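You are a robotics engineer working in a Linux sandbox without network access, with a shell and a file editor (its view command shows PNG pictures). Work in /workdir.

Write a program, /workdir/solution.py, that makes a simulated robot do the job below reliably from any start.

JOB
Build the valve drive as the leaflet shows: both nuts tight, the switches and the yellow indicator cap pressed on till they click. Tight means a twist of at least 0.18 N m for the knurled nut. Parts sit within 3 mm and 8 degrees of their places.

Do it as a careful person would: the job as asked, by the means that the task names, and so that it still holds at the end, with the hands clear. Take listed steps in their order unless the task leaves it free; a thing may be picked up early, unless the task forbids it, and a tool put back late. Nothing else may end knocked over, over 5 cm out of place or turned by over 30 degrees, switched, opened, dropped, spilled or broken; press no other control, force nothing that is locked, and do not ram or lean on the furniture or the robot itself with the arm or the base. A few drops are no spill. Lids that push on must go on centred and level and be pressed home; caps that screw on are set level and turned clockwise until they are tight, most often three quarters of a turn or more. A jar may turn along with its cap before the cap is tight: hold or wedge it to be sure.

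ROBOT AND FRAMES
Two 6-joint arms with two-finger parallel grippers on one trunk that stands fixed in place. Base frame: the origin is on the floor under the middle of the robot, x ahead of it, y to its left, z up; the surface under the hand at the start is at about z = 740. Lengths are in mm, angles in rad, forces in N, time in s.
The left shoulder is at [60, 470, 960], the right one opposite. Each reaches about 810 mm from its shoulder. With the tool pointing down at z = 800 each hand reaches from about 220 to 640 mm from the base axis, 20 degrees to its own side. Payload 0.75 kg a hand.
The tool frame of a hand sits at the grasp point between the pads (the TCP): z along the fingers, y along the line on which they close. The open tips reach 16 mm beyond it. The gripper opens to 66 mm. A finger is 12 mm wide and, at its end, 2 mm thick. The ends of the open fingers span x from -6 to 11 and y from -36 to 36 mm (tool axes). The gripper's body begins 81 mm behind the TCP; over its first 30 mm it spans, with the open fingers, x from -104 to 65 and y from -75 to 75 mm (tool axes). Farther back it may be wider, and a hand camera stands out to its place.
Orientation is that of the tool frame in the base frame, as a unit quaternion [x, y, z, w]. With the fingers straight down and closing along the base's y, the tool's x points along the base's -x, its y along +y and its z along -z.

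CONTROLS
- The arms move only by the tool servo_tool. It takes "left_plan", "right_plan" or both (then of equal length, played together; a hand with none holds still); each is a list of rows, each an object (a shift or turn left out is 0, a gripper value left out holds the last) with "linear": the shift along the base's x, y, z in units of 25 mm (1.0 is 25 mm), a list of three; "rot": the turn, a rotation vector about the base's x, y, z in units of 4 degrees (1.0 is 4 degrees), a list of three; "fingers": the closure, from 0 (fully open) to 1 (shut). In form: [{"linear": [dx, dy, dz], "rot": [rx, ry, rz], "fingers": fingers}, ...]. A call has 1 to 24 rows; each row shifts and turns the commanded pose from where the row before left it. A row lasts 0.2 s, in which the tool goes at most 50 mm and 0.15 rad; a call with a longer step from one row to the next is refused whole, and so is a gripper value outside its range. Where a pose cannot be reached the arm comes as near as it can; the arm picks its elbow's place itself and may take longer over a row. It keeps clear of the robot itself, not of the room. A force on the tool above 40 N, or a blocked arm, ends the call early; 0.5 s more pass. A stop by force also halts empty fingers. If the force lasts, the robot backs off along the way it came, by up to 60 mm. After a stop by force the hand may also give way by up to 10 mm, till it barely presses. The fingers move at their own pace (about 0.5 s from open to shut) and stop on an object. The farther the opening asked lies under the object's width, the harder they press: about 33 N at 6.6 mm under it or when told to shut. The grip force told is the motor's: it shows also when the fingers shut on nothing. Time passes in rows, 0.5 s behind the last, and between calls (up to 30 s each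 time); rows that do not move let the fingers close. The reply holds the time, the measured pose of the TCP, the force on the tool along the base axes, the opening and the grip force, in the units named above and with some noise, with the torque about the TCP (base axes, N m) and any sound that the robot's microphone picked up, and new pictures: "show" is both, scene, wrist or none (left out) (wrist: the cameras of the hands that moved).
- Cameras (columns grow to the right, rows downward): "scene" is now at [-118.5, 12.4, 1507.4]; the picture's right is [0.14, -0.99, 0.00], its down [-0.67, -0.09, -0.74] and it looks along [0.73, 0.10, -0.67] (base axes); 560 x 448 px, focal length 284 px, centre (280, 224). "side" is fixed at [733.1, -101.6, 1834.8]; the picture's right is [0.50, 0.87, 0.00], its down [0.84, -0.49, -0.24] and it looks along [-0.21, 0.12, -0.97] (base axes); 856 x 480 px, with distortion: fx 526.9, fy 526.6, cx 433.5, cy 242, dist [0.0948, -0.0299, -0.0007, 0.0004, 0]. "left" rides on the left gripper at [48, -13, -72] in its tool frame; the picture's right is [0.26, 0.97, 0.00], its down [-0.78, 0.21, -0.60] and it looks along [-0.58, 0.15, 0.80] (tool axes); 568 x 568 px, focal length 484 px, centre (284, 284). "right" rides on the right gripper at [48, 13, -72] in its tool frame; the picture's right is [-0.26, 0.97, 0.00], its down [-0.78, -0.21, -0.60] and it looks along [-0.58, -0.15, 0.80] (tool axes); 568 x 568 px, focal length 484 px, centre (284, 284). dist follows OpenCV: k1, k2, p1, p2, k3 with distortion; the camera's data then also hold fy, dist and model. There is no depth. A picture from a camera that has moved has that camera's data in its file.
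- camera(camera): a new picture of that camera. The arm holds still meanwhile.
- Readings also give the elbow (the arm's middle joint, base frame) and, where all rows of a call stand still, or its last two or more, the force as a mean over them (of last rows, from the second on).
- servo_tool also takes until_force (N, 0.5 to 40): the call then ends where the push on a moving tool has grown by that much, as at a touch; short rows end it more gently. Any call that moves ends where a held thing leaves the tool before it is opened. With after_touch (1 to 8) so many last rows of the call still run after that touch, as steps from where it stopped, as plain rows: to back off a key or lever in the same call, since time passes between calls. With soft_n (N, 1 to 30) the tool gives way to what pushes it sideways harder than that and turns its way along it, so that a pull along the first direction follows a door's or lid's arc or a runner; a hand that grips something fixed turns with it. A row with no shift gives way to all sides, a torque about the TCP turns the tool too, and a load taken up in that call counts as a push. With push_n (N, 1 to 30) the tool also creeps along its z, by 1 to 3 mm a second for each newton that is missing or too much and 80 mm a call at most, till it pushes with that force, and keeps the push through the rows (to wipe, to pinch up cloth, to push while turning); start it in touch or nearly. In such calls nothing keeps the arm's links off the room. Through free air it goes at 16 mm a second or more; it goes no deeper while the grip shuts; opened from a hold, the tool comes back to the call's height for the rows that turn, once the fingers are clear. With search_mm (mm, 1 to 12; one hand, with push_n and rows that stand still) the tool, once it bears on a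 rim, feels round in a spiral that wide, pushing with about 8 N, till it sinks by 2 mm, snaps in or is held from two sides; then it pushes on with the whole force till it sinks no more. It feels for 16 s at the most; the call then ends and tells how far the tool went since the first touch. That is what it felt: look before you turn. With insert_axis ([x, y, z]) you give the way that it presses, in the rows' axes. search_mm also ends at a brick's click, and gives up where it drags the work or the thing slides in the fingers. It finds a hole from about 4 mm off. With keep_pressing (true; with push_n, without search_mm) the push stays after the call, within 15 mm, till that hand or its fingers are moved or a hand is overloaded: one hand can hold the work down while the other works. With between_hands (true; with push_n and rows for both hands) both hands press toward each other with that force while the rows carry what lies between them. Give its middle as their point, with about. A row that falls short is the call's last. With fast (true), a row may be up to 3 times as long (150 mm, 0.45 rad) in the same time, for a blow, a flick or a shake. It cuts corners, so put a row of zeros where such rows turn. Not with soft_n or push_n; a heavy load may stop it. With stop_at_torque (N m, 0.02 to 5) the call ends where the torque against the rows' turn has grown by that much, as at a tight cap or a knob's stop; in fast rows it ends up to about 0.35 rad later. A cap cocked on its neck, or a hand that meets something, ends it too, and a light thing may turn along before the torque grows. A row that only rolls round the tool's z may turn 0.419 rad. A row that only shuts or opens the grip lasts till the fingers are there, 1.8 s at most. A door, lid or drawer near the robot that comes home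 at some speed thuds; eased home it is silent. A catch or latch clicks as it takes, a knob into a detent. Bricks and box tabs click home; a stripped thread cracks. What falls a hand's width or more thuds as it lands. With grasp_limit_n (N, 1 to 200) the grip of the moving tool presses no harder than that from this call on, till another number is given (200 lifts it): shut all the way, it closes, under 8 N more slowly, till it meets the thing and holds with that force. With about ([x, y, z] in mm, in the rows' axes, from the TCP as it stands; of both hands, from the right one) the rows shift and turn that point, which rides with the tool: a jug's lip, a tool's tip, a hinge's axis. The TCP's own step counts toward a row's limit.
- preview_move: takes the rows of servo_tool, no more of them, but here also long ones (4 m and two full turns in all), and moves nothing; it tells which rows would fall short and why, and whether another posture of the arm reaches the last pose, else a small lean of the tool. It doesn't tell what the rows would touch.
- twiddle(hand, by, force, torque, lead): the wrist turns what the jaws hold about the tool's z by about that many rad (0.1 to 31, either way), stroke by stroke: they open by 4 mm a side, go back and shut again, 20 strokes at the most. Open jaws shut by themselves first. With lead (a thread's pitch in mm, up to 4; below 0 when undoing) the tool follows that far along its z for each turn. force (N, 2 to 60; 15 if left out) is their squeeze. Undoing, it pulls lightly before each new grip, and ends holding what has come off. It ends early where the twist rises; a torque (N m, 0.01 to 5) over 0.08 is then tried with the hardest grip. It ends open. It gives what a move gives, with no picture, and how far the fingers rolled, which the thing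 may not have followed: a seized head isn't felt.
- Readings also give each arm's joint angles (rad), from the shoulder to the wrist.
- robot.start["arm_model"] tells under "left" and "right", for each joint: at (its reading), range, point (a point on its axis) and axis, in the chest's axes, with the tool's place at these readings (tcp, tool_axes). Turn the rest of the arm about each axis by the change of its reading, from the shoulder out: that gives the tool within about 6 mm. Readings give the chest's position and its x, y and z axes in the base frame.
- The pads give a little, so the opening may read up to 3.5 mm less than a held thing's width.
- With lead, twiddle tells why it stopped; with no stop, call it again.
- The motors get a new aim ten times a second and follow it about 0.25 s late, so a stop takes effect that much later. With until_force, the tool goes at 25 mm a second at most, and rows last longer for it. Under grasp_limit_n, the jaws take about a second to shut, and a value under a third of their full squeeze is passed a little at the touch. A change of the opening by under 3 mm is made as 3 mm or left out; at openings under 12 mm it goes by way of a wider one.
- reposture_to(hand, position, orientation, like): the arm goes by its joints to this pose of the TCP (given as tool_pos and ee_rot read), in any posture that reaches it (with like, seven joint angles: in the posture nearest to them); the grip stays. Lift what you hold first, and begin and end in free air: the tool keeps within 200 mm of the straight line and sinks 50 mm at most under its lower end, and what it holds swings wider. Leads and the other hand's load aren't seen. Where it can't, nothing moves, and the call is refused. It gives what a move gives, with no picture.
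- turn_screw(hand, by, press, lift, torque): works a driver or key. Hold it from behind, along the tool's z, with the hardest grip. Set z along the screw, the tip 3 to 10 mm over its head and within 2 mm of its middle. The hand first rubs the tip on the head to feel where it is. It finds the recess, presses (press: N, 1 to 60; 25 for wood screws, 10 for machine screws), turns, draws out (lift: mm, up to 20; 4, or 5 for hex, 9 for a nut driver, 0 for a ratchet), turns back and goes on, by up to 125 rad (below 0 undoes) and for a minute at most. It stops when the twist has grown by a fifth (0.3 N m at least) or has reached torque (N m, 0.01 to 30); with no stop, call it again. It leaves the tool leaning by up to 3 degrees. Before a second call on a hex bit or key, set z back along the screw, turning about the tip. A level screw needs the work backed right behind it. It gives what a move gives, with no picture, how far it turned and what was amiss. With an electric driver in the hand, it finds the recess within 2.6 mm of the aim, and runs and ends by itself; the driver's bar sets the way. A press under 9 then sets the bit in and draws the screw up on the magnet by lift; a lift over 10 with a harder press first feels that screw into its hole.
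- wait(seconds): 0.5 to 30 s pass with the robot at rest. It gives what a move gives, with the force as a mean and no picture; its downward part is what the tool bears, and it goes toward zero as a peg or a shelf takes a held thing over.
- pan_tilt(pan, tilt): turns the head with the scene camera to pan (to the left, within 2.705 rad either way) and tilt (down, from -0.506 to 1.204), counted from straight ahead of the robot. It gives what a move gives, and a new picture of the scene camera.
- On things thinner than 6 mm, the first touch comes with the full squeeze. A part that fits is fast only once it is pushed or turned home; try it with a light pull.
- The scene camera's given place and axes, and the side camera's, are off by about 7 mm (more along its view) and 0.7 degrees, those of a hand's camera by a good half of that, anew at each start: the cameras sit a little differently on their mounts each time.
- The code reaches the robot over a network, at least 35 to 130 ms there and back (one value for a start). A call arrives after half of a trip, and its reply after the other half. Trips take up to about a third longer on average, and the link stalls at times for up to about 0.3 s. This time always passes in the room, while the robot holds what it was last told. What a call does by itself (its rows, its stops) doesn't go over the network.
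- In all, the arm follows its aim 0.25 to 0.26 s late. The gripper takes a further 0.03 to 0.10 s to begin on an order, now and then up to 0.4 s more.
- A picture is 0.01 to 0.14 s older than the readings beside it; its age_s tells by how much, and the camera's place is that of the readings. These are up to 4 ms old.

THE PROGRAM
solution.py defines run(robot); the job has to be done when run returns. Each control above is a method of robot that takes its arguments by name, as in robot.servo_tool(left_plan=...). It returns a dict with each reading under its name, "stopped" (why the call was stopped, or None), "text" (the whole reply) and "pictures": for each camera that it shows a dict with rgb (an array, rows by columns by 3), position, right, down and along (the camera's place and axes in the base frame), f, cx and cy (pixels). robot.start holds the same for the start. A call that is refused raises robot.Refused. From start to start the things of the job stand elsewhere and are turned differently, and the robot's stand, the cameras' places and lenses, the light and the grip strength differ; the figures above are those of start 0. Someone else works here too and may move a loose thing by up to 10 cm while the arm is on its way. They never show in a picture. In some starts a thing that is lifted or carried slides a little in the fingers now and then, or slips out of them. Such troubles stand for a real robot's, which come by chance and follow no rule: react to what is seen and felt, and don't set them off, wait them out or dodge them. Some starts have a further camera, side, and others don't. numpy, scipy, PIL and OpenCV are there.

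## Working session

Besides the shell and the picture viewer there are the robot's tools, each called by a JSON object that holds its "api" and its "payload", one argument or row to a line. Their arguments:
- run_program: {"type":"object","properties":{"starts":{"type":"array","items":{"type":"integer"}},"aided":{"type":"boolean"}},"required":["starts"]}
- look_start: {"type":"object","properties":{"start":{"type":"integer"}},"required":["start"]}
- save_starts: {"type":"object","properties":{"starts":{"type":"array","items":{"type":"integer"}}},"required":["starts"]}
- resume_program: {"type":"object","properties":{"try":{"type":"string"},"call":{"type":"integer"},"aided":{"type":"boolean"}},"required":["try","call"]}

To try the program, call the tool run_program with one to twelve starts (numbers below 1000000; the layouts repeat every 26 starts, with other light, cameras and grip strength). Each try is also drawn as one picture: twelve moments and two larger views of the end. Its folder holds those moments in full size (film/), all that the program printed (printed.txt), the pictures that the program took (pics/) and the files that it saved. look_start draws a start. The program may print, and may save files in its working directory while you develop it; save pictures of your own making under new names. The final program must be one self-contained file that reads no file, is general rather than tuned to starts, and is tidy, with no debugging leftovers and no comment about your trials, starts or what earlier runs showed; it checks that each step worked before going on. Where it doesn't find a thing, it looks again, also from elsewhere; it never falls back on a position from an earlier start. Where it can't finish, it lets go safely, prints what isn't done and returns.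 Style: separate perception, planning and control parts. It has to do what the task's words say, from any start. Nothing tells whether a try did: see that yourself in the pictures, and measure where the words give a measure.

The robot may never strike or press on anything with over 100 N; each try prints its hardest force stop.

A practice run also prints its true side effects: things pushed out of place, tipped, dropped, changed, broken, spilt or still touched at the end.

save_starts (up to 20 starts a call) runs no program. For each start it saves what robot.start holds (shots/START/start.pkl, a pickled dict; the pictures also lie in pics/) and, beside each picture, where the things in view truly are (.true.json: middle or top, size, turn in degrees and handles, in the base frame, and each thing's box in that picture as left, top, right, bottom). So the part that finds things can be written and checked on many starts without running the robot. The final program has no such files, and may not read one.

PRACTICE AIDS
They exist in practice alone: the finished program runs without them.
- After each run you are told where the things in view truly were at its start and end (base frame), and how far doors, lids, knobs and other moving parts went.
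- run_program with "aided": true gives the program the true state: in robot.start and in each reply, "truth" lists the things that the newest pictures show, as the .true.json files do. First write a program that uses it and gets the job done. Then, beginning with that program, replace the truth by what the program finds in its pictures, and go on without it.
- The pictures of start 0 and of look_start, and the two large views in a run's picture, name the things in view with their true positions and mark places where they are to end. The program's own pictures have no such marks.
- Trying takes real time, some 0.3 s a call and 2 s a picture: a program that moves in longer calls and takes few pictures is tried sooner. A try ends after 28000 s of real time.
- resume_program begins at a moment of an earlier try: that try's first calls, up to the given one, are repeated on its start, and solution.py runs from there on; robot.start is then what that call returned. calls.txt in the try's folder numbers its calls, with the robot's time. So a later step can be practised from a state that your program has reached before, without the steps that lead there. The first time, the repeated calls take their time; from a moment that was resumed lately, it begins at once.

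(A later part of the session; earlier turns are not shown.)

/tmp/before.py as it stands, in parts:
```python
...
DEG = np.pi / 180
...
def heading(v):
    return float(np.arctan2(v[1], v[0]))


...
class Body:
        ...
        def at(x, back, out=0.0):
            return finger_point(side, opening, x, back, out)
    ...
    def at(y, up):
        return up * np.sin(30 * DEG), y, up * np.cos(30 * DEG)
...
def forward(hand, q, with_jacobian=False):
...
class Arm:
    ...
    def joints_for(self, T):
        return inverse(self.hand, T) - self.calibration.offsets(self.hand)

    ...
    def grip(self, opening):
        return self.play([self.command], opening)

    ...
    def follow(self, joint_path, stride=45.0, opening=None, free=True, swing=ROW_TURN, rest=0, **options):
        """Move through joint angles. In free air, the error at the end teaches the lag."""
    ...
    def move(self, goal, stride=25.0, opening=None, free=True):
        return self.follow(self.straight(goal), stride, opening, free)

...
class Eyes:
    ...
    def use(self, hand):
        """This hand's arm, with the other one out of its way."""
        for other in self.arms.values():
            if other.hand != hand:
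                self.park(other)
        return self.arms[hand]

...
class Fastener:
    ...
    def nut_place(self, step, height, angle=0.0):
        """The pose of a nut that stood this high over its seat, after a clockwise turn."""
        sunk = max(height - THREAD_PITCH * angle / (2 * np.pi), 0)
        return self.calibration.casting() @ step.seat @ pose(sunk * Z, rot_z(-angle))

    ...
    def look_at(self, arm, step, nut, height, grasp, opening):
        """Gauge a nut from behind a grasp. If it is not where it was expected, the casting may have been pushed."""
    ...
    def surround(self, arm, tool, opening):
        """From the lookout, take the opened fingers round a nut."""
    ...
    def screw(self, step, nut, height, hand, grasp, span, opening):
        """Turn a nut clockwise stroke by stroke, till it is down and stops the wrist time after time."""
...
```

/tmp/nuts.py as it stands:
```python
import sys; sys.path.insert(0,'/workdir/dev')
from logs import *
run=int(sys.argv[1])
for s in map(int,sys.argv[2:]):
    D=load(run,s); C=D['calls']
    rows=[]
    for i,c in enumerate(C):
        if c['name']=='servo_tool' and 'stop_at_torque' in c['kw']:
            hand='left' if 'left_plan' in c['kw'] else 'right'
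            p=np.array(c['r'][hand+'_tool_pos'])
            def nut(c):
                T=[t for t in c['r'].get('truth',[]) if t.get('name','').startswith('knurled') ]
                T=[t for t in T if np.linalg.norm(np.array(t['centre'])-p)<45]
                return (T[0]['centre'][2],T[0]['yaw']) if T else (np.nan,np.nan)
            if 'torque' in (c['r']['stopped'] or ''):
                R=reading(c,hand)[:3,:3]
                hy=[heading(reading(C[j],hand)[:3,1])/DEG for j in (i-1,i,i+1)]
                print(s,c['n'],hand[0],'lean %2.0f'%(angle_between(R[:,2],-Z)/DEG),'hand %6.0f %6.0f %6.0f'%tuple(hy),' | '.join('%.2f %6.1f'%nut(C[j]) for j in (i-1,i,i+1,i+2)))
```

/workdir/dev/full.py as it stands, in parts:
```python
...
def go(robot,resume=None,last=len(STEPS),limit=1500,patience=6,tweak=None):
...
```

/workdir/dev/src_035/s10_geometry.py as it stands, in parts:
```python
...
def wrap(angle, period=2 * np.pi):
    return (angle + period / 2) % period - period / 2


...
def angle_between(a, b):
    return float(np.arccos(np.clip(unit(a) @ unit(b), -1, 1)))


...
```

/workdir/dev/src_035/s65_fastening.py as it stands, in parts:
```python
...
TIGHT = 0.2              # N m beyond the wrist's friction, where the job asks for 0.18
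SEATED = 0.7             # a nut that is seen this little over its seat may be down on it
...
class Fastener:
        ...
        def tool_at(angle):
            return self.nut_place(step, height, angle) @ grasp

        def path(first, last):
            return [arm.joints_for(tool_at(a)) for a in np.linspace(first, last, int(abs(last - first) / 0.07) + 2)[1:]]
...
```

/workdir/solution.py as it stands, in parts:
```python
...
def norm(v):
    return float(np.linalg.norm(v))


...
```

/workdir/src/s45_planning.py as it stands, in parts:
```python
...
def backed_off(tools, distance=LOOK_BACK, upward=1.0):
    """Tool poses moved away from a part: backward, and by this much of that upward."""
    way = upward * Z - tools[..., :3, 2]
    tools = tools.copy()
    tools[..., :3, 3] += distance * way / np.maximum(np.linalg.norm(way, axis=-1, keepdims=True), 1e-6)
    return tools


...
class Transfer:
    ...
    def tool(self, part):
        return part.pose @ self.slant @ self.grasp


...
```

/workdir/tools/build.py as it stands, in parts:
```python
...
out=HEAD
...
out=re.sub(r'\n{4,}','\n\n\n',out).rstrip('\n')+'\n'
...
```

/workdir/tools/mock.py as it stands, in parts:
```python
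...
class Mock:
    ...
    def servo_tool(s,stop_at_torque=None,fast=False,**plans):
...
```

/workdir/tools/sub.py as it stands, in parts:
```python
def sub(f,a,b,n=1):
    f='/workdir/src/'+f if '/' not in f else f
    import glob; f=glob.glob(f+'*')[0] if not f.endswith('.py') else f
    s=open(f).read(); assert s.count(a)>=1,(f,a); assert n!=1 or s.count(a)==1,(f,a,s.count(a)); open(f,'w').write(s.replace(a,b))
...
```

```bash
cd /workdir; cat > dev/exp_twist.py <<'E'
import numpy as np
from scipy.spatial.transform import Rotation
HAND='right'
def show(tag,r):
    R=Rotation.from_quat(r[HAND+'_ee_rot']).as_matrix(); p=np.array(r[HAND+'_tool_pos'])
    T=[t for t in r.get('truth',[]) if t['name'].startswith('knurled') and np.linalg.norm(np.array(t['centre'])-p)<45]
    C=[t for t in r.get('truth',[]) if 'casting' in t['name']]
    print('%s %.1f tw %.2f w %.1f nut %s c %s %s'%(tag,np.degrees(np.arctan2(R[1,1],R[0,1])),r[HAND+'_wrist_torque'][2],r[HAND+'_gripper_width'],
          T[0]['yaw'] if T else None,C[0]['yaw'] if C else None,(r['stopped'] or '')[:30]+str(r.get('heard') or '')))
def run(robot):
    def turn(tag,deg,**k):
        show(tag,robot.servo_tool(**{HAND+'_plan':[dict(rot=[0,0,-deg/4],**k),{},{}]}))
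    for i in range(3): turn('free',3)
    turn('shut',0,fingers=1)
    for i in range(16): turn('fwd',3)
    for i in range(7): turn('back',-8)
    for i in range(22): turn('fwd',3)
E
cp dev/exp_twist.py solution.py
```

```text
(no output)
```

{"api": "resume_program", "payload": {
  "try": "035_start176",
  "call": 406,
  "aided": true
}}

```text
start 176: the program ran to its end; ended at 744 s after 49 calls; force stops 0; side effects: vd nut1 is still touched; picture: runs/037_start176/film.png
truly, at the start (base frame, mm): valve drive casting middle [462.0, -20.0, 788.0], turned 169.0 degrees; drive motor middle [506.0, 333.0, 759.0], turned -179.0 degrees; small gear middle [567.0, 231.0, 752.0], turned 88.0 degrees; medium gear middle [435.0, 239.0, 752.0], turned 12.0 degrees; large gear middle [542.0, 386.0, 752.0], turned -105.0 degrees; output wheel middle [638.0, 313.0, 774.0], turned 105.0 degrees; top plate middle [577.0, -250.0, 761.0], turned -90.0 degrees; spacer sleeve middle [431.0, 306.0, 771.0], turned -89.0 degrees; switch cam middle [634.0, -136.0, 744.0], turned 143.0 degrees; spacer sleeve middle [595.0, 380.0, 771.0], turned 155.0 degrees; switch cam middle [498.0, -182.0, 749.0], turned -21.0 degrees; knurled nut middle [487.0, -327.0, 752.0], turned -28.0 degrees; limit switch middle [445.0, -277.0, 754.0], turned -90.0 degrees; knurled nut middle [440.0, -403.0, 747.0], turned -29.0 degrees; limit switch middle [518.0, -249.0, 751.0], turned 44.0 degrees; indicator cap middle [551.0, -395.0, 747.0], turned -76.0 degrees
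truly, at the end (base frame, mm): valve drive casting middle [461.0, -22.0, 788.0], turned 170.0 degrees; drive motor middle [515.0, -31.0, 778.0], turned 111.0 degrees; small gear middle [495.0, -28.0, 793.0], turned 23.0 degrees; medium gear middle [471.0, -23.0, 800.0], turned 104.0 degrees; large gear middle [444.0, -19.0, 807.0], turned -172.0 degrees; output wheel middle [415.0, -14.0, 817.0], turned 34.0 degrees; top plate middle [461.0, -21.0, 822.0], turned 170.0 degrees; spacer sleeve middle [556.0, -39.0, 790.0], turned -178.0 degrees; switch cam middle [634.0, -136.0, 744.0], turned 143.0 degrees; spacer sleeve middle [367.0, -4.0, 790.0], turned 109.0 degrees; switch cam middle [498.0, -182.0, 749.0], turned -21.0 degrees; knurled nut middle [556.0, -38.0, 828.0], turned -77.0 degrees; limit switch middle [445.0, -277.0, 754.0], turned -90.0 degrees; knurled nut middle [367.0, -5.0, 828.0], turned -84.0 degrees; limit switch middle [518.0, -249.0, 751.0], turned 44.0 degrees; indicator cap middle [551.0, -395.0, 747.0], turned -76.0 degrees
free -84.3 tw 0.05 w 34.3 nut -66.0 c 169.0 
free -87.5 tw 0.05 w 34.3 nut -66.0 c 169.0 
free -90.6 tw 0.03 w 34.3 nut -66.0 c 169.0 
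shut -90.6 tw 0.09 w 23.8 nut -66.0 c 169.0 
fwd -92.3 tw 0.25 w 23.8 nut -68.0 c 169.0 
fwd -95.1 tw 0.27 w 23.8 nut -71.0 c 169.0 
fwd -97.3 tw 0.38 w 23.8 nut -73.0 c 169.0 
fwd -100.1 tw 0.37 w 23.8 nut -75.0 c 169.0 
fwd -102.6 tw 0.40 w 24.1 nut -77.0 c 169.0 
fwd -106.1 tw 0.38 w 24.4 nut -78.0 c 169.0 
fwd -109.5 tw 0.36 w 24.8 nut -78.0 c 169.0 
fwd -112.3 tw 0.36 w 24.8 nut -78.0 c 169.0 
fwd -115.4 tw 0.36 w 24.8 nut -78.0 c 169.0 
fwd -118.7 tw 0.32 w 24.8 nut -79.0 c 169.0 
fwd -121.6 tw 0.22 w 24.8 nut -79.0 c 169.0 
fwd -126.1 tw 0.05 w 24.4 nut -79.0 c 169.0 
fwd -128.5 tw 0.12 w 23.8 nut -79.0 c 169.0 
fwd -131.5 tw 0.15 w 23.8 nut -79.0 c 169.0 
fwd -133.9 tw 0.22 w 23.4 nut -79.0 c 170.0 
fwd -136.7 tw 0.26 w 23.1 nut -79.0 c 170.0 
back -132.6 tw -0.38 w 23.4 nut -78.0 c 170.0 
back -123.6 tw -0.13 w 23.4 nut -71.0 c 170.0 
back -115.8 tw -0.18 w 23.4 nut -63.0 c 170.0 
back -108.0 tw -0.24 w 23.4 nut -55.0 c 170.0 
back -99.9 tw -0.23 w 23.4 nut -47.0 c 170.0 
back -91.8 tw -0.16 w 23.4 nut -39.0 c 170.0 
back -83.8 tw -0.23 w 23.4 nut -27.0 c 170.0 
fwd -85.6 tw -0.01 w 23.1 nut -29.0 c 170.0 
fwd -88.3 tw 0.02 w 23.1 nut -31.0 c 170.0 
fwd -91.3 tw 0.00 w 23.1 nut -34.0 c 170.0 
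fwd -94.1 tw 0.02 w 23.1 nut -37.0 c 170.0 
fwd -97.0 tw 0.01 w 23.1 nut -40.0 c 170.0 
fwd -99.9 tw 0.11 w 23.1 nut -42.0 c 170.0 
fwd -103.2 tw -0.03 w 23.1 nut -46.0 c 170.0 
fwd -105.6 tw 0.03 w 23.1 nut -48.0 c 170.0 
fwd -108.8 tw 0.06 w 23.1 nut -51.0 c 170.0 
fwd -111.5 tw 0.09 w 23.1 nut -53.0 c 170.0 
fwd -114.4 tw 0.13 w 23.1 nut -56.0 c 170.0 
fwd -117.1 tw 0.16 w 23.1 nut -59.0 c 170.0 
fwd -120.0 tw 0.19 w 23.1 nut -61.0 c 170.0 
fwd -122.8 tw 0.23 w 23.1 nut -63.0 c 170.0 
fwd -125.8 tw 0.19 w 23.1 nut -66.0 c 170.0 
fwd -128.9 tw 0.17 w 23.1 nut -69.0 c 170.0 
fwd -131.8 tw 0.26 w 23.1 nut -72.0 c 170.0 
fwd -134.7 tw 0.27 w 23.1 nut -74.0 c 170.0 
fwd -137.4 tw 0.30 w 23.1 nut -76.0 c 170.0 
fwd -140.3 tw 0.29 w 23.1 nut -79.0 c 170.0 
fwd -143.4 tw 0.26 w 23.1 nut -82.0 c 170.0 
fwd -146.6 tw 0.34 w 23.1 nut -84.0 c 170.0
```

```bash
cd /workdir; cp dev/solution_036.py solution.py
```

```text
(no output)
```

```bash
cd /workdir; python3 - <<'E'
import sys; sys.path.insert(0,'tools')
from sub import sub
sub('s65',"LAST_STROKE = 45 * DEG   # enough to tighten a nut that has been rolled down\n",
"LAST_STROKE = 45 * DEG   # enough to tighten a nut that has been rolled down\nWRING = 55 * DEG         # a turn in which the fingers slip over a corner of a tight nut, giving it all they can\n")
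sub('s65','''        """Turn a nut clockwise stroke by stroke, till it is down and stops the wrist time after time."""''',
'''        """Turn a nut clockwise stroke by stroke, till it is down and stops the wrist time after time.

        At a stop the hand swings back and loosens the nut a little, so the last turn is one with no stop.
        """''')
sub('s65',"        stops, total, overturned, around = 0, 0.0, 0.0, False\n",
"        stops, total, overturned, wrung, around, down = 0, 0.0, 0.0, 0.0, False, False\n")
sub('s65','''            angle = span
            if not arm.follow(path(0, span), 25, free=False, stop_at_torque=TIGHT):
                short = heading(arm.tool[:3, 1]) - heading(tool_at(span)[:3, 1])
                angle = span - np.clip((short + 0.2) % (2 * np.pi) - 0.2, 0, span)
            resisted = "torque" in (arm.stopped or "")
''','''            angle, guard = (min(span, WRING), {}) if down else (span, {"stop_at_torque": TIGHT})
            if not arm.follow(path(0, angle), 25, free=False, **guard):
                short = heading(arm.tool[:3, 1]) - heading(tool_at(angle)[:3, 1])
                angle -= np.clip((short + 0.2) % (2 * np.pi) - 0.2, 0, angle)
            resisted, wrung = "torque" in (arm.stopped or ""), wrung + angle
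''')
sub('s65','''                # The hand swings back at a stop, so it ends with a plain turn forward.
                last = min(angle + 15 * DEG, span + 4 * DEG * upright)
''','''                last = min(angle + WRING, span + 4 * DEG * upright)
''')
sub('s65','''                angle = last
''','''                angle, wrung = last, last - angle
''')
sub('s65','''            nut.fast = (stops >= enough and height < SEATED * (2 + stops - enough)) or overturned > 3.3 * np.pi
''','''            down |= (stops >= enough and height < SEATED * (2 + stops - enough)) or overturned > 3.3 * np.pi
            nut.fast = down and wrung > 0.8 * WRING
''')
E
sed -n '/    def screw/,$p' src/s65_fastening.py; cat dev/full.py; sed -n '/    def stroke/,/    def rolling/p' src/s45_planning.py
```

```text
    def screw(self, step, nut, height, hand, grasp, span, opening):
        """Turn a nut clockwise stroke by stroke, till it is down and stops the wrist time after time.

        At a stop the hand swings back and loosens the nut a little, so the last turn is one with no stop.
        """
        def tool_at(angle):
            return self.nut_place(step, height, angle) @ grasp

        def path(first, last):
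            return [arm.joints_for(tool_at(a)) for a in np.linspace(first, last, int(abs(last - first) / 0.07) + 2)[1:]]
        arm = self.eyes.use(hand)
        upright = angle_between(grasp[:3, 2], -Z) < 14 * DEG
        stops, total, overturned, wrung, around, down = 0, 0.0, 0.0, 0.0, False, False
        enough = 2 if span > 25 * DEG else 4
        while not nut.fast:
            if stops > enough + 3 or total > 9 * 2 * np.pi:
                self.planner.shunned.append((hand, tool_at(0)))
                raise Setback("the nut does not come down tight")
            if around:
                height = self.gauge(arm, step, nut, height)[0]
                arm.settle(tool_at(0), side=1.3, height=1.5, turn=2 * DEG)
            else:
                height = self.look_at(arm, step, nut, height, grasp, opening)
                self.surround(arm, tool_at(0), opening)
            arm.grip(0)
            if abs(arm.opening - NUT_WIDTH) > 3.5:
                arm.grip(opening)
                raise Setback("the fingers did not close on the nut")
            angle, guard = (min(span, WRING), {}) if down else (span, {"stop_at_torque": TIGHT})
            if not arm.follow(path(0, angle), 25, free=False, **guard):
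                short = heading(arm.tool[:3, 1]) - heading(tool_at(angle)[:3, 1])
                angle -= np.clip((short + 0.2) % (2 * np.pi) - 0.2, 0, angle)
            resisted, wrung = "torque" in (arm.stopped or ""), wrung + angle
            log("turned", angle / DEG, height, arm.torque @ arm.tool[:3, 2] / arm.tool[2, 2], arm.force, gap(arm.tool, tool_at(angle)) * [1, 1, 1, 57, 57, 57], (arm.stopped or "")[:70])  # LINK
            if resisted:
                last = min(angle + WRING, span + 4 * DEG * upright)
                arm.follow(path(angle, last), 25, free=False, rest=1)
                log("snug", arm.torque @ arm.tool[:3, 2] / arm.tool[2, 2], arm.opening)  # LINK
                angle, wrung = last, last - angle
            arm.grip(opening)
            self.calibration.loosen(0.5 if upright else 1.0)
            stops, total = (stops + 1) * resisted, total + max(angle, 0.5)
            overturned += max(angle, 0.6) * (height < SEATED)
            height = max(height - THREAD_PITCH * angle / (2 * np.pi), 0)
            # Fingers too weak to stop the wrist slip on the seated nut, and then it is as tight as they can make it.
            down |= (stops >= enough and height < SEATED * (2 + stops - enough)) or overturned > 3.3 * np.pi
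            nut.fast = down and wrung > 0.8 * WRING
            around = upright and not nut.fast
            if around:
                arm.sync()
                arm.follow(path(angle, 0), swing=0.35 if span > np.pi else ROW_TURN)
            else:
                arm.move(backed_off(arm.tool), 14)
        nut.pose, nut.threaded = self.nut_place(step, 0), True
"dev run of the whole builder with logs"
from rig import *
import resource
def attach(robot,B):
    robot.watch(B.arms); robot.B=B; robot.marks={}
    def log(*a):
        line='%d %.0fs '%(robot.n,robot.t)+' '.join('%.2f'%x if isinstance(x,float) else str(x) for x in a)
        robot.notes.append(line)
        with open('notes.txt','a') as f: f.write(line+'\n')
        if a[0] in('==','SETBACK'): robot.marks[robot.n]=state(B)
    for m in list(sys.modules.values()):
        if getattr(m,'__name__','')[:1]=='s' and m.__name__[1:3].isdigit(): m.log=log
    return log
def state(B):
    room=B.room
    return copy.deepcopy(dict(cal=room.calibration.__dict__,trays={k:t.pose for k,t in room.trays.items()},leaflet=room.leaflet.pose if room.leaflet else None,edge=room.edge,
        parts=[(q.kind.name,q.pose,q.quality,q.fast) for q in room.parts],fitted=[STEPS.index(s) for s in room.fitted],greys=B.eyes.greys,
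        lost={k.name:v for k,v in room.lost.items()},picked_at=B.handler.picked_at,
        arms={h:dict({k:v for k,v in a.__dict__.items() if k in('command','synced','bias','width','gripped','in_hand')},held=room.parts.index(a.held) if a.held in room.parts else None) for h,a in B.arms.items()}))
def put(B,S):
    room=B.room; room.calibration.__dict__.update(S['cal']); by={k.name:k for k in KINDS}; room.casting_found=True
    room.trays={k:Thing(tray_body(k),T,quality=.8) for k,T in S['trays'].items()}; room.leaflet=Thing(leaflet_body(),S['leaflet']); room.edge=S.get('edge',pose([min(T[0,3] for T in S['trays'].values())-215,0,740]))
    for n,T,q,fast in S['parts']: room.parts.append(Thing(by[n].body,T,by[n],q)); room.parts[-1].fast=fast
    for i in S['fitted']:
        p=Thing(STEPS[i].kind.body,pose(),STEPS[i].kind); room.parts.append(p); room.fit(STEPS[i],p)
    for h,a in B.arms.items():
        s=dict(S['arms'][h]); held=s.pop('held'); a.__dict__.update(s); a.held=None if held is None else room.parts[held]
    B.eyes.greys=S['greys']; room.lost={by[k]:v for k,v in S['lost'].items()}; B.handler.picked_at=S['picked_at']
def go(robot,resume=None,last=len(STEPS),limit=1500,patience=6,tweak=None):
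    robot=Spy(robot); B=Builder(robot); log=attach(robot,B); why=''; t0=time.time()
    adv=B.advance
    if tweak: tweak(robot,B,log)
    def advance(step):
        if robot.t>limit: raise RuntimeError('time')
        last=[n.split('SETBACK')[1] for n in robot.notes[max(i for i,n in enumerate(robot.notes) if ' == ' in n):] if 'SETBACK' in n]
        if len(last)>patience or sum('not found' in n for n in last): raise RuntimeError('setbacks')
        return adv(step)
    B.advance=advance
    try:
        if resume:
            D=pickle.load(open('/workdir/runs/%s/log.pkl'%resume[0],'rb')); put(B,D['marks'][resume[1]]); robot.n=resume[1]
        else:
            B.eyes.survey(); log('survey',' '.join('%s:%.2f'%(p.kind.name[:8],p.quality) for p in B.room.parts))
        for step in STEPS[:last]:
            if step not in B.room.fitted: B.carry_out(step)
    except Setback as s: why=str(s)
    except Exception: why=traceback.format_exc(); log(why); why=why[-300:] if 'RuntimeError' not in why else why[-25:]
    robot.marks[robot.n]=state(B)
    try: B.withdraw()
    except Exception: why+=traceback.format_exc()[-200:]
    robot.save(marks=robot.marks,**{'final':state(B)})
    print('fitted',len(B.room.fitted),'setbacks',sum('SETBACK' in n for n in robot.notes),'%.0fs'%robot.t,'cpu %.0f'%time.process_time(),'MB',resource.getrusage(resource.RUSAGE_SELF).ru_maxrss//1024,why)
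    def stroke(self, nut, place, longest=300 * DEG):
        """The hand, grasp, clockwise angle and opening of the best stroke for screwing a nut down, or None."""
        best = self._stroke(nut, place, longest, STROKE_GAP, 1.0, 1.0)
        if best is None or best[2] < AMPLE_STROKE:
            best = self._stroke(nut, place, AMPLE_STROKE, RELEASE_GAP, 1.33, 0.4) or best
        return best

    def _stroke(self, nut, place, longest, finger_gap, limit, care):
        count, best = 240, (0.0, None)
        most = round(longest / (2 * np.pi) * count) + 1
        for hand, lean in itertools.product(HANDS, range(0, 69, 4)):
            grasp = grasp_at((4.0 if lean < 14 else 5.0) * Z, 0, lean * DEG)
            grasps = np.array([pose(R=rot_z(-2 * np.pi * i / count)) for i in range(count)]) @ grasp
            tools = place @ grasps
            cost = care * np.maximum(self.strain(hand, tools, limit), 0.5 * self.strain(hand, backed_off(tools), LENIENT))
            easy = cost < 2.4
            if min(easy.sum(), most) * (1 - lean / 130) <= best[0]:
                continue
            cost[~easy] = np.inf
            cost[easy] += 3 * care * self.crowding(hand, tools[easy], NUT_WIDTH, finger_gap, nut)
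            for first in np.flatnonzero(cost < 3):
                run = np.roll(cost, -first)[:most]
                length = int(np.argmax(np.r_[run > 3, True]))
                merit = ((length - 1) * (1 - lean / 130)
                         / (1 + care * (0.3 * run[:length].mean() + 0.15 * run[:length].max())))
                if length > 8 and merit > best[0]:
                    best = merit, (hand, grasps[first], 2 * np.pi * (length - 1) / count, NUT_WIDTH + 2 * finger_gap)
        return best[1]

    def rolling(self, nut, place):
```

```bash
cd /workdir; cat dev/wrapper.py; cat > dev/exp_probe.py <<'E'
import sys; sys.path.insert(0,'/workdir/dev')
from full import *
def tweak(robot,B,log):
    F=B.fastener; screw=F.screw
    def probed(step,nut,height,hand,grasp,span,opening):
        screw(step,nut,height,hand,grasp,span,opening)
        arm=F.eyes.use(hand); at=lambda a:F.nut_place(step,0,a)@grasp
        F.look_at(arm,step,nut,0,grasp,opening); F.surround(arm,at(0),opening)
        def yaw():
            T=[t for t in robot.calls[-1]['r'].get('truth',[]) if t['name'].startswith('knurled') and norm(np.array(t['centre'])-arm.tool[:3,3])<45]
            return T[0]['yaw'] if T else np.nan
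        tw=lambda:arm.torque@arm.tool[:3,2]/arm.tool[2,2]
        A=np.arange(1,11)*min(span,55*DEG)/10
        base=[]
        for a in A[:3]: arm.follow([arm.joints_for(at(a))],25,free=False,rest=2); base.append(tw())
        arm.follow([arm.joints_for(at(a)) for a in (A[1],A[0],0)],25,free=False,rest=2)
        y0=yaw(); arm.grip(0); out=[]
        for a in A:
            arm.follow([arm.joints_for(at(a))],25,free=False,rest=2); out.append('%.2f/%.0f'%(tw()-np.mean(base[1:]),wrap(y0-yaw(),360)))
        arm.grip(opening); arm.move(backed_off(arm.tool),14)
        print('lean %.0f span %.0f base %.2f:'%(angle_between(grasp[:3,2],-Z)/DEG,span/DEG,np.mean(base[1:])),' '.join(out))
    F.screw=probed
def run(robot): go(robot,limit=1500,last=10,tweak=tweak)
E
cat dev/rig.py | head -50; grep -n "^def wrap" -A3 src/s10_geometry.py
```

```text
import sys; sys.path.insert(0,'/workdir/dev')
from full import *
def run(robot): go(robot,limit=2300)
import sys,pickle,time,glob,os,importlib,traceback; sys.path.insert(0,__import__('os').environ.get('SRC','/workdir/src')); sys.path.insert(0,'/workdir/dev')
_last=sorted(os.path.basename(f)[:-3] for f in glob.glob('/workdir/src/s*.py'))[-1]
exec('from %s import *'%_last)
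np.set_printoptions(precision=1,suppress=True,linewidth=200)
class Spy:
    "robot wrapper: keeps the newest truth, and a log of calls"
    def __init__(s,robot):
        s.r=robot; s.start=robot.start; s.Refused=robot.Refused; s.truth={}; s.last=None; s.n=0; s.t=0; s.now=None; s.note(robot.start)
        s.calls=[]; s.shots=[]; s.notes=[]; s.tag=''; s.arms={}
    def note(s,r):
        s.t=r.get('time_s',s.t)
        if r.get('truth'):
            s.now=r['truth']
            for t in r['truth']:
                k=t['name']; L=s.truth.setdefault(k,[])
                two=k in('spacer sleeve','switch cam','knurled nut','limit switch')
                d=[np.linalg.norm(np.subtract(t['centre'],o['centre'])) for o in L]
                if d and (not two or min(d)<5 or len(L)==2): L[int(np.argmin(d))]=t
                else: L.append(t)
    def __getattr__(s,k):
        f=getattr(s.r,k)
        def g(**kw):
            r=f(**kw); s.n+=1; s.note(r); s.last=r
            fr=sys._getframe(1); st=[]
            while fr and len(st)<9: st.append(fr.f_code.co_name); fr=fr.f_back
            s.calls.append(dict(n=s.n,name=k,stack=st,tag=s.tag,kw=kw,r={a:b for a,b in r.items() if a not in('pictures',)},
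                cmd={h:a.command.copy() for h,a in s.arms.items()},sag={h:a.bias.copy() for h,a in s.arms.items()},
                state=next(iter(s.arms.values())).calibration.state.copy() if s.arms else None))
            return r
        return g
    def watch(s,arms):
        s.arms=arms
        for a in arms.values():
            def pic(a=a,f=a.picture):
                p=f(); sh={k:v for k,v in s.last['pictures'][a.hand].items() if k!='rgb'}
                fr=sys._getframe(1); st=[]
                while fr and len(st)<7: st.append(fr.f_code.co_name); fr=fr.f_back
                room=a.room
                s.shots.append(dict(h=a.hand,tag=s.tag,stack=st,n=s.n,shot=sh,joints=a.joints,opening=a.opening,truth=s.last.get('truth'),cal=copy.deepcopy(a.calibration),
                    held=a.held.kind.name if a.held else None,in_hand=a.in_hand,parts=[(q.kind.name,q.pose) for q in room.parts],fitted=[STEPS.index(f) for f in room.fitted],
                    trays={k:t.pose for k,t in room.trays.items()},leaflet=room.leaflet.pose if room.leaflet else None))
                return p
            a.picture=pic
    def save(s,**more):
        pickle.dump(dict(calls=s.calls,shots=s.shots,truth=s.truth,notes=s.notes,**more),open('log.pkl','wb'))
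def tpose(t): return pose(t['centre'][:2]+[t['foot_top_z'][0]],rot_z(t['yaw']*DEG))
91:def wrap(angle, period=2 * np.pi):
92-    return (angle + period / 2) % period - period / 2
93-
94-
```

```bash
cd /workdir; cp dev/exp_probe.py solution.py
```

```text
(no output)
```

{"api": "run_program", "payload": {
  "starts": [226,223,225,202,218,209],
  "aided": true
}}

```text
start 226: the program ran to its end; ended at 1192 s after 736 calls; force stops 3, the hardest at 40 N; side effects: none; picture: runs/038_start226/film.png
truly, at the start (base frame, mm): valve drive casting middle [577.0, 10.0, 788.0], turned 14.0 degrees; drive motor middle [480.0, 406.0, 754.0], turned 35.0 degrees; small gear middle [668.0, 399.0, 747.0], turned 17.0 degrees; medium gear middle [479.0, 157.0, 752.0], turned -97.0 degrees; large gear middle [557.0, 280.0, 752.0], turned -176.0 degrees; output wheel middle [674.0, 205.0, 774.0], turned -176.0 degrees; top plate middle [618.0, -442.0, 756.0], turned -83.0 degrees; spacer sleeve middle [623.0, 158.0, 771.0], turned 90.0 degrees; switch cam middle [528.0, -280.0, 749.0], turned -15.0 degrees; spacer sleeve middle [609.0, 324.0, 771.0], turned 77.0 degrees; switch cam middle [573.0, -272.0, 749.0], turned 34.0 degrees; knurled nut middle [496.0, -405.0, 752.0], turned -117.0 degrees; limit switch middle [438.0, -420.0, 746.0], turned 73.0 degrees; knurled nut middle [476.0, -262.0, 752.0], turned 43.0 degrees; limit switch middle [494.0, -368.0, 751.0], turned -91.0 degrees; indicator cap middle [530.0, -342.0, 752.0], turned -106.0 degrees
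truly, at the end (base frame, mm): valve drive casting middle [568.0, 23.0, 788.0], turned 21.0 degrees; drive motor middle [517.0, 4.0, 778.0], turned -173.0 degrees; small gear middle [537.0, 11.0, 793.0], turned 40.0 degrees; medium gear middle [559.0, 20.0, 800.0], turned 175.0 degrees; large gear middle [584.0, 30.0, 807.0], turned 103.0 degrees; output wheel middle [613.0, 40.0, 817.0], turned 42.0 degrees; top plate middle [569.0, 23.0, 822.0], turned 21.0 degrees; spacer sleeve middle [479.0, -11.0, 790.0], turned 64.0 degrees; switch cam middle [529.0, -281.0, 749.0], turned -15.0 degrees; spacer sleeve middle [658.0, 57.0, 790.0], turned -44.0 degrees; switch cam middle [573.0, -272.0, 749.0], turned 34.0 degrees; knurled nut middle [658.0, 58.0, 828.0], turned 92.0 degrees; limit switch middle [438.0, -420.0, 746.0], turned 73.0 degrees; knurled nut middle [479.0, -11.0, 828.0], turned -94.0 degrees; limit switch middle [494.0, -369.0, 751.0], turned -91.0 degrees; indicator cap middle [530.0, -342.0, 752.0], turned -106.0 degrees
lean 20 span 45 base -0.00: 0.26/1 0.33/4 0.44/7 0.47/10 0.44/11 0.40/11 0.26/11 0.26/11 0.11/11 0.05/11
lean 52 span 30 base 0.02: -0.06/0 0.01/0 -0.00/1 0.18/1 0.06/1 -0.02/1 0.02/1 -0.04/1 0.12/1 0.20/1
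fitted 10 setbacks 9 1192s cpu 113 MB 238

start 223: the program ran to its end; ended at 833 s after 489 calls; force stops 0; side effects: none; picture: runs/038_start223/film.png
truly, at the start (base frame, mm): valve drive casting middle [535.0, -27.0, 788.0], turned -145.0 degrees; drive motor middle [535.0, 331.0, 759.0], turned 36.0 degrees; small gear middle [659.0, 406.0, 747.0], turned 78.0 degrees; medium gear middle [499.0, 185.0, 752.0], turned -90.0 degrees; large gear middle [639.0, 249.0, 752.0], turned -170.0 degrees; output wheel middle [658.0, 182.0, 779.0], turned -92.0 degrees; top plate middle [652.0, -274.0, 761.0], turned -103.0 degrees; spacer sleeve middle [553.0, 155.0, 771.0], turned 8.0 degrees; switch cam middle [574.0, -194.0, 749.0], turned 169.0 degrees; spacer sleeve middle [504.0, 411.0, 766.0], turned -46.0 degrees; switch cam middle [531.0, -203.0, 749.0], turned 175.0 degrees; knurled nut middle [454.0, -452.0, 747.0], turned 64.0 degrees; limit switch middle [501.0, -295.0, 751.0], turned 81.0 degrees; knurled nut middle [541.0, -301.0, 752.0], turned -149.0 degrees; limit switch middle [503.0, -453.0, 746.0], turned 149.0 degrees; indicator cap middle [573.0, -455.0, 747.0], turned 125.0 degrees
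truly, at the end (base frame, mm): valve drive casting middle [534.0, -28.0, 788.0], turned -146.0 degrees; drive motor middle [580.0, 3.0, 778.0], turned -109.0 degrees; small gear middle [562.0, -9.0, 793.0], turned -4.0 degrees; medium gear middle [542.0, -22.0, 800.0], turned -149.0 degrees; large gear middle [520.0, -38.0, 807.0], turned 145.0 degrees; output wheel middle [495.0, -55.0, 817.0], turned -105.0 degrees; top plate middle [533.0, -28.0, 822.0], turned -146.0 degrees; spacer sleeve middle [613.0, 26.0, 790.0], turned -58.0 degrees; switch cam middle [574.0, -194.0, 749.0], turned 169.0 degrees; spacer sleeve middle [455.0, -82.0, 790.0], turned -157.0 degrees; switch cam middle [531.0, -203.0, 749.0], turned 175.0 degrees; knurled nut middle [455.0, -82.0, 828.0], turned 71.0 degrees; limit switch middle [501.0, -295.0, 751.0], turned 81.0 degrees; knurled nut middle [613.0, 26.0, 828.0], turned 136.0 degrees; limit switch middle [503.0, -453.0, 746.0], turned 149.0 degrees; indicator cap middle [573.0, -455.0, 747.0], turned 125.0 degrees
lean 44 span 45 base -0.03: 0.14/0 0.28/0 0.34/1 0.30/1 0.10/1 0.13/1 0.11/1 0.05/1 0.08/1 -0.03/1
lean 0 span 300 base 0.05: -0.03/0 0.12/0 0.59/0 0.51/2 0.47/2 0.39/3 -0.09/3 0.01/3 0.06/3 0.12/3
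fitted 10 setbacks 1 833s cpu 63 MB 233

start 225: the program ran to its end; ended at 881 s after 534 calls; force stops 0; side effects: none; picture: runs/038_start225/film.png
truly, at the start (base frame, mm): valve drive casting middle [497.0, 11.0, 788.0], turned -13.0 degrees; drive motor middle [590.0, 461.0, 754.0], turned -116.0 degrees; small gear middle [548.0, 381.0, 752.0], turned 5.0 degrees; medium gear middle [445.0, 223.0, 752.0], turned -94.0 degrees; large gear middle [513.0, 274.0, 752.0], turned -94.0 degrees; output wheel middle [639.0, 343.0, 774.0], turned 4.0 degrees; top plate middle [577.0, -250.0, 761.0], turned -90.0 degrees; spacer sleeve middle [558.0, 271.0, 771.0], turned -70.0 degrees; switch cam middle [467.0, -400.0, 744.0], turned 113.0 degrees; spacer sleeve middle [495.0, 352.0, 771.0], turned 120.0 degrees; switch cam middle [506.0, -316.0, 749.0], turned 179.0 degrees; knurled nut middle [397.0, -226.0, 747.0], turned -67.0 degrees; limit switch middle [442.0, -148.0, 751.0], turned 172.0 degrees; knurled nut middle [424.0, -335.0, 753.0], turned -139.0 degrees; limit switch middle [506.0, -403.0, 746.0], turned -107.0 degrees; indicator cap middle [634.0, -291.0, 747.0], turned -154.0 degrees
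truly, at the end (base frame, mm): valve drive casting middle [494.0, 7.0, 788.0], turned -15.0 degrees; drive motor middle [441.0, 22.0, 778.0], turned -132.0 degrees; small gear middle [461.0, 16.0, 793.0], turned -57.0 degrees; medium gear middle [484.0, 10.0, 800.0], turned -140.0 degrees; large gear middle [511.0, 3.0, 807.0], turned -153.0 degrees; output wheel middle [539.0, -5.0, 817.0], turned -27.0 degrees; top plate middle [494.0, 7.0, 822.0], turned -16.0 degrees; spacer sleeve middle [402.0, 32.0, 790.0], turned -85.0 degrees; switch cam middle [467.0, -400.0, 744.0], turned 113.0 degrees; spacer sleeve middle [587.0, -18.0, 790.0], turned -35.0 degrees; switch cam middle [506.0, -316.0, 749.0], turned 179.0 degrees; knurled nut middle [401.0, 33.0, 828.0], turned -35.0 degrees; limit switch middle [442.0, -148.0, 751.0], turned 172.0 degrees; knurled nut middle [586.0, -18.0, 828.0], turned 142.0 degrees; limit switch middle [506.0, -403.0, 746.0], turned -107.0 degrees; indicator cap middle [634.0, -291.0, 747.0], turned -154.0 degrees
lean 0 span 300 base 0.00: 0.17/0 -0.05/0 0.12/0 0.47/1 0.59/1 0.55/2 0.50/2 0.09/3 0.07/3 0.15/3
lean 48 span 39 base -0.05: 0.09/0 0.38/0 0.45/0 0.41/1 0.49/1 0.31/1 0.35/2 0.15/2 0.10/2 -0.09/2
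fitted 10 setbacks 0 881s cpu 75 MB 237

start 202: the program ran to its end; ended at 861 s after 504 calls; force stops 0; side effects: none; picture: runs/038_start202/film.png
truly, at the start (base frame, mm): valve drive casting middle [462.0, -20.0, 788.0], turned 169.0 degrees; drive motor middle [506.0, 333.0, 759.0], turned -179.0 degrees; small gear middle [567.0, 232.0, 752.0], turned 88.0 degrees; medium gear middle [435.0, 239.0, 752.0], turned 12.0 degrees; large gear middle [542.0, 386.0, 752.0], turned -105.0 degrees; output wheel middle [638.0, 313.0, 774.0], turned 105.0 degrees; top plate middle [577.0, -250.0, 761.0], turned -90.0 degrees; spacer sleeve middle [431.0, 306.0, 771.0], turned -89.0 degrees; switch cam middle [634.0, -136.0, 744.0], turned 143.0 degrees; spacer sleeve middle [595.0, 380.0, 771.0], turned 155.0 degrees; switch cam middle [498.0, -182.0, 749.0], turned -21.0 degrees; knurled nut middle [487.0, -327.0, 752.0], turned -28.0 degrees; limit switch middle [445.0, -277.0, 754.0], turned -90.0 degrees; knurled nut middle [440.0, -403.0, 747.0], turned -29.0 degrees; limit switch middle [518.0, -249.0, 751.0], turned 44.0 degrees; indicator cap middle [551.0, -395.0, 747.0], turned -76.0 degrees
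truly, at the end (base frame, mm): valve drive casting middle [460.0, -10.0, 788.0], turned 164.0 degrees; drive motor middle [513.0, -24.0, 778.0], turned 105.0 degrees; small gear middle [493.0, -19.0, 793.0], turned 4.0 degrees; medium gear middle [470.0, -12.0, 800.0], turned 94.0 degrees; large gear middle [444.0, -5.0, 807.0], turned -171.0 degrees; output wheel middle [415.0, 3.0, 817.0], turned 70.0 degrees; top plate middle [460.0, -9.0, 822.0], turned 164.0 degrees; spacer sleeve middle [552.0, -35.0, 790.0], turned 178.0 degrees; switch cam middle [634.0, -136.0, 744.0], turned 143.0 degrees; spacer sleeve middle [368.0, 17.0, 790.0], turned -11.0 degrees; switch cam middle [498.0, -182.0, 749.0], turned -21.0 degrees; knurled nut middle [553.0, -35.0, 828.0], turned -82.0 degrees; limit switch middle [445.0, -277.0, 754.0], turned -90.0 degrees; knurled nut middle [368.0, 16.0, 828.0], turned -115.0 degrees; limit switch middle [518.0, -249.0, 751.0], turned 44.0 degrees; indicator cap middle [551.0, -395.0, 747.0], turned -76.0 degrees
lean 28 span 45 base -0.05: 0.14/0 0.15/0 0.05/0 0.02/0 -0.05/0 0.16/0 0.37/1 0.33/1 0.32/1 0.28/1
lean 0 span 300 base 0.04: 0.13/0 0.39/0 0.40/1 0.39/2 0.33/2 0.20/2 0.02/3 -0.02/3 0.15/3 0.18/3
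fitted 10 setbacks 1 861s cpu 67 MB 232

start 218: the program ran to its end; ended at 765 s after 440 calls; force stops 0; side effects: none; picture: runs/038_start218/film.png
truly, at the start (base frame, mm): valve drive casting middle [481.0, 37.0, 788.0], turned -105.0 degrees; drive motor middle [606.0, 453.0, 754.0], turned -12.0 degrees; small gear middle [431.0, 234.0, 752.0], turned -61.0 degrees; medium gear middle [522.0, 392.0, 752.0], turned 77.0 degrees; large gear middle [572.0, 274.0, 752.0], turned 37.0 degrees; output wheel middle [460.0, 390.0, 779.0], turned 176.0 degrees; top plate middle [584.0, -245.0, 761.0], turned -91.0 degrees; spacer sleeve middle [511.0, 440.0, 766.0], turned -14.0 degrees; switch cam middle [454.0, -217.0, 749.0], turned -133.0 degrees; spacer sleeve middle [396.0, 369.0, 766.0], turned -98.0 degrees; switch cam middle [537.0, -211.0, 749.0], turned -126.0 degrees; knurled nut middle [469.0, -383.0, 747.0], turned -102.0 degrees; limit switch middle [446.0, -168.0, 751.0], turned -135.0 degrees; knurled nut middle [412.0, -377.0, 747.0], turned 137.0 degrees; limit switch middle [451.0, -330.0, 754.0], turned -91.0 degrees; indicator cap middle [481.0, -266.0, 752.0], turned 29.0 degrees
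truly, at the end (base frame, mm): valve drive casting middle [478.0, 37.0, 788.0], turned -104.0 degrees; drive motor middle [491.0, 91.0, 778.0], turned 24.0 degrees; small gear middle [486.0, 70.0, 793.0], turned -130.0 degrees; medium gear middle [480.0, 47.0, 800.0], turned -17.0 degrees; large gear middle [474.0, 21.0, 807.0], turned -8.0 degrees; output wheel middle [467.0, -8.0, 817.0], turned 96.0 degrees; top plate middle [478.0, 37.0, 822.0], turned -104.0 degrees; spacer sleeve middle [454.0, -56.0, 790.0], turned 151.0 degrees; switch cam middle [454.0, -217.0, 749.0], turned -133.0 degrees; spacer sleeve middle [501.0, 131.0, 790.0], turned 157.0 degrees; switch cam middle [537.0, -211.0, 749.0], turned -126.0 degrees; knurled nut middle [501.0, 130.0, 828.0], turned -58.0 degrees; limit switch middle [446.0, -168.0, 751.0], turned -135.0 degrees; knurled nut middle [455.0, -56.0, 828.0], turned 64.0 degrees; limit switch middle [451.0, -330.0, 754.0], turned -91.0 degrees; indicator cap middle [481.0, -266.0, 752.0], turned 29.0 degrees
lean 0 span 300 base 0.04: -0.01/0 0.16/0 0.53/0 0.59/1 0.48/1 0.43/2 0.13/2 0.06/2 0.12/2 0.23/2
lean 0 span 300 base -0.01: -0.00/0 0.03/0 0.38/0 0.65/1 0.50/1 0.45/2 0.34/2 0.03/2 0.11/2 -0.03/3
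fitted 10 setbacks 1 765s cpu 67 MB 230

start 209: the program ran to its end; ended at 893 s after 530 calls; force stops 0; side effects: none; picture: runs/038_start209/film.png
truly, at the start (base frame, mm): valve drive casting middle [474.0, 53.0, 788.0], turned 180.0 degrees; drive motor middle [399.0, 437.0, 754.0], turned -135.0 degrees; small gear middle [431.0, 228.0, 752.0], turned 175.0 degrees; medium gear middle [576.0, 314.0, 752.0], turned -19.0 degrees; large gear middle [498.0, 300.0, 752.0], turned 35.0 degrees; output wheel middle [554.0, 205.0, 779.0], turned -2.0 degrees; top plate middle [577.0, -250.0, 761.0], turned -90.0 degrees; spacer sleeve middle [523.0, 465.0, 766.0], turned -158.0 degrees; switch cam middle [555.0, -402.0, 744.0], turned -101.0 degrees; spacer sleeve middle [492.0, 409.0, 771.0], turned 42.0 degrees; switch cam middle [395.0, -145.0, 744.0], turned 6.0 degrees; knurled nut middle [445.0, -160.0, 752.0], turned -90.0 degrees; limit switch middle [633.0, -315.0, 746.0], turned -91.0 degrees; knurled nut middle [457.0, -351.0, 752.0], turned 155.0 degrees; limit switch middle [430.0, -260.0, 751.0], turned 73.0 degrees; indicator cap middle [518.0, -229.0, 752.0], turned -16.0 degrees
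truly, at the end (base frame, mm): valve drive casting middle [474.0, 53.0, 788.0], turned 179.0 degrees; drive motor middle [528.0, 53.0, 778.0], turned -64.0 degrees; small gear middle [508.0, 53.0, 793.0], turned 152.0 degrees; medium gear middle [484.0, 53.0, 800.0], turned -65.0 degrees; large gear middle [457.0, 53.0, 807.0], turned -125.0 degrees; output wheel middle [427.0, 53.0, 817.0], turned -159.0 degrees; top plate middle [474.0, 53.0, 822.0], turned 179.0 degrees; spacer sleeve middle [378.0, 54.0, 790.0], turned 51.0 degrees; switch cam middle [555.0, -402.0, 744.0], turned -101.0 degrees; spacer sleeve middle [570.0, 52.0, 790.0], turned -28.0 degrees; switch cam middle [395.0, -145.0, 744.0], turned 6.0 degrees; knurled nut middle [570.0, 52.0, 828.0], turned 179.0 degrees; limit switch middle [633.0, -315.0, 746.0], turned -91.0 degrees; knurled nut middle [378.0, 54.0, 828.0], turned 89.0 degrees; limit switch middle [430.0, -260.0, 751.0], turned 73.0 degrees; indicator cap middle [518.0, -229.0, 752.0], turned -16.0 degrees
lean 28 span 45 base -0.06: 0.14/0 0.40/0 0.52/0 0.48/1 0.40/1 0.33/1 0.26/1 0.16/1 0.09/1 0.05/1
lean 16 span 300 base 0.01: 0.28/0 0.19/0 0.09/0 -0.07/0 0.43/0 0.54/1 0.46/2 0.43/2 0.37/3 0.31/3
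fitted 10 setbacks 1 893s cpu 71 MB 235
```

```bash
cd /workdir; cp dev/solution_036.py solution.py
```

```text
(no output)
```

```bash
cd /workdir; grep -v "casting 0\| seen " runs/038_start226/notes.txt | awk '$1>215' | cut -c1-170 | grep -n "==\|SETBACK\|stroke\|roll\|turned\|snug\|slid\|transfer\|stopped" | cut -d: -f2- | head -120; sed -i 's/if .torque. in (c\[.r.\]\[.stopped.\] or ..):/if True:/; s/and .stop_at_torque. in c\[.kw.\]/and c["stack"][2:3]==["screw"] and c["stack"][1]=="follow"/' /tmp/nuts.py; python3 /tmp/nuts.py 38 226
```

```text
228 345s == sleeve
228 345s transfer left True lean 52.76 [611.8 323.5 769.3]
237 358s SETBACK the sleeve cannot be put on as it is held
249 374s transfer left True lean 53.23 [408.9  32.8 764.7]
271 406s lower 82.00 [ 1.   7.8 39.3  1.6  1.2  0.2] [ 4.6 -1.   0.1] stopped in row 15 (left hand): the force on the tool passed its limit at 40 N (the readings are from
273 408s lower 58.21 [-0.9  6.1  1.9  1.6  0.8  0.1] [ 1.8  0.  -1.5] stopped in row 5 (left hand): the force on the tool passed its limit at 40 N (the readings are from 
275 410s SETBACK the left hand was stopped on its way
293 436s transfer left True lean 49.13 [465.4  73.5 765.2]
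332 493s == top plate
332 493s transfer right True lean 35.16 [ 618.7 -436.   756.8]
342 512s SETBACK the fingers did not get round the top plate
344 517s transfer right True lean 35.07 [ 620.5 -442.1  755.4]
366 552s == nut
366 552s transfer right True lean 19.08 [ 475.9 -255.4  754.7]
386 578s stroke right 132.00 32.00 48.00
390 590s roll 7.20 2.50 19.00
410 630s roll 4.39 2.50 19.00
428 669s roll 1.70 2.50 19.00
440 700s slid off 8 
445 704s roll 0.00 2.50 16.72
452 720s slid off 3 
457 725s roll 0.00 2.50 14.71
466 741s turned 9.50 0.00 -0.11 [-9.6 -9.5 -3.4] [-0.9 -0.9  0.2 -0.2 -0.1 -0. ] stopped in row 3 (right hand): the torque grew by the amount asked; th
467 743s snug 0.31 23.10
476 756s turned 45.00 0.00 0.23 [ -9.9 -13.2   0.7] [-1.2 -0.1  0.2 -0.5 -0.2  1.6] 
484 767s turned 2.05 0.00 -0.07 [-9.3 -8.3 -5. ] [-0.8  1.3  0.8  0.  -0.9  0. ] stopped in row 3 (right hand): the torque grew by the amount asked; th
485 769s snug 0.37 22.40
495 780s turned 2.56 0.00 -0.06 [-9.3 -8.5 -4.6] [-0.8  0.4 -0.2 -0.3 -0.3 -0. ] stopped in row 3 (right hand): the torque grew by the amount asked; th
496 783s snug -0.02 23.50
505 796s turned 45.00 0.00 -0.01 [-3.1 -3.4  0.4] [11.3  0.4  8.3  1.5 -1.3 -0.4] stopped in row 9 (right hand): the held thing left the tool; the comma
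530 825s == nut
530 825s transfer right False lean 0.46 [ 496.2 -398.9  752.2]
546 847s transfer left True lean 44.14 [407.8 -25.7 746.5]
568 880s stroke left 30.00 52.00 52.00
570 884s roll 7.20 2.50 16.00
590 928s roll 5.58 2.50 16.00
609 971s roll 4.27 2.50 16.00
628 1012s roll 2.47 2.50 16.00
646 1054s roll 1.00 2.50 16.00
662 1086s roll 0.00 2.50 16.00
674 1108s roll 0.00 2.50 16.00
682 1118s turned 26.79 0.00 -0.24 [10.8 -2.6  1.5] [ 0.5 -1.3 -1.7 -0.  -0.3 -0. ] stopped in row 5 (left hand): the torque grew by the amount asked; the
683 1119s snug 0.11 23.10
692 1132s turned 29.24 0.00 0.07 [-3.7  1.7 -0.5] [ 0.  -0.9 -0.7 -0.5  0.5  0. ] stopped in row 6 (left hand): the torque grew by the amount asked; the
693 1133s snug 0.17 23.10
704 1147s turned 30.00 0.00 0.18 [-12.7   3.    3.1] [-0.4 -1.2 -0.1 -0.5  0.4  0.4] 
712 1159s turned 30.00 0.00 0.17 [-14.4   5.4   0.5] [-0.1 -1.8 -1.4 -0.2  0.4  0.1] 
226 466 r lean 19 hand    167    157    125 828.00  -64.0 | 828.00  -74.0 | 828.00  -77.0 | 828.00  -77.0
226 467 r lean 21 hand    157    125    125 828.00  -74.0 | 828.00  -77.0 | 828.00  -77.0 | 828.00  -77.0
226 476 r lean 21 hand    167    123    123 828.00  -77.0 | 828.00  -81.0 | 828.00  -81.0 | 828.00  -81.0
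226 484 r lean 19 hand    167    165    125 828.00  -81.0 | 828.00  -83.0 | 828.00  -83.0 | 828.00  -83.0
226 485 r lean 22 hand    165    125    125 828.00  -83.0 | 828.00  -83.0 | 828.00  -83.0 | 828.00  -83.0
226 495 r lean 19 hand    167    164    123 828.00  -83.0 | 828.00  -83.0 | 828.00  -84.0 | 828.00  -84.0
226 496 r lean 21 hand    164    123    123 828.00  -83.0 | 828.00  -84.0 | 828.00  -84.0 | 828.00  -84.0
226 505 r lean 23 hand    167    122    122 828.00  -84.0 | 828.00  -83.0 | 828.00  -83.0 | 828.00  -83.0
226 682 l lean 53 hand     55     27     25 828.00  110.0 | 828.00   94.0 | 828.00   94.0 | 828.00   94.0
226 683 l lean 53 hand     27     25     25 828.00   94.0 | 828.00   94.0 | 828.00   94.0 | 828.00   94.0
226 692 l lean 53 hand     55     25     25 828.00   94.0 | 828.00   94.0 | 828.00   93.0 | 828.00   93.0
226 693 l lean 53 hand     25     25     24 828.00   94.0 | 828.00   93.0 | 828.00   93.0 | 828.00   93.0
226 704 l lean 54 hand     55     24     24 828.00   93.0 | 828.00   93.0 | 828.00   93.0 | 828.00   93.0
226 712 l lean 53 hand     55     24     24 828.00   93.0 | 828.00   93.0 | 828.00   93.0 | 828.00   93.0
```

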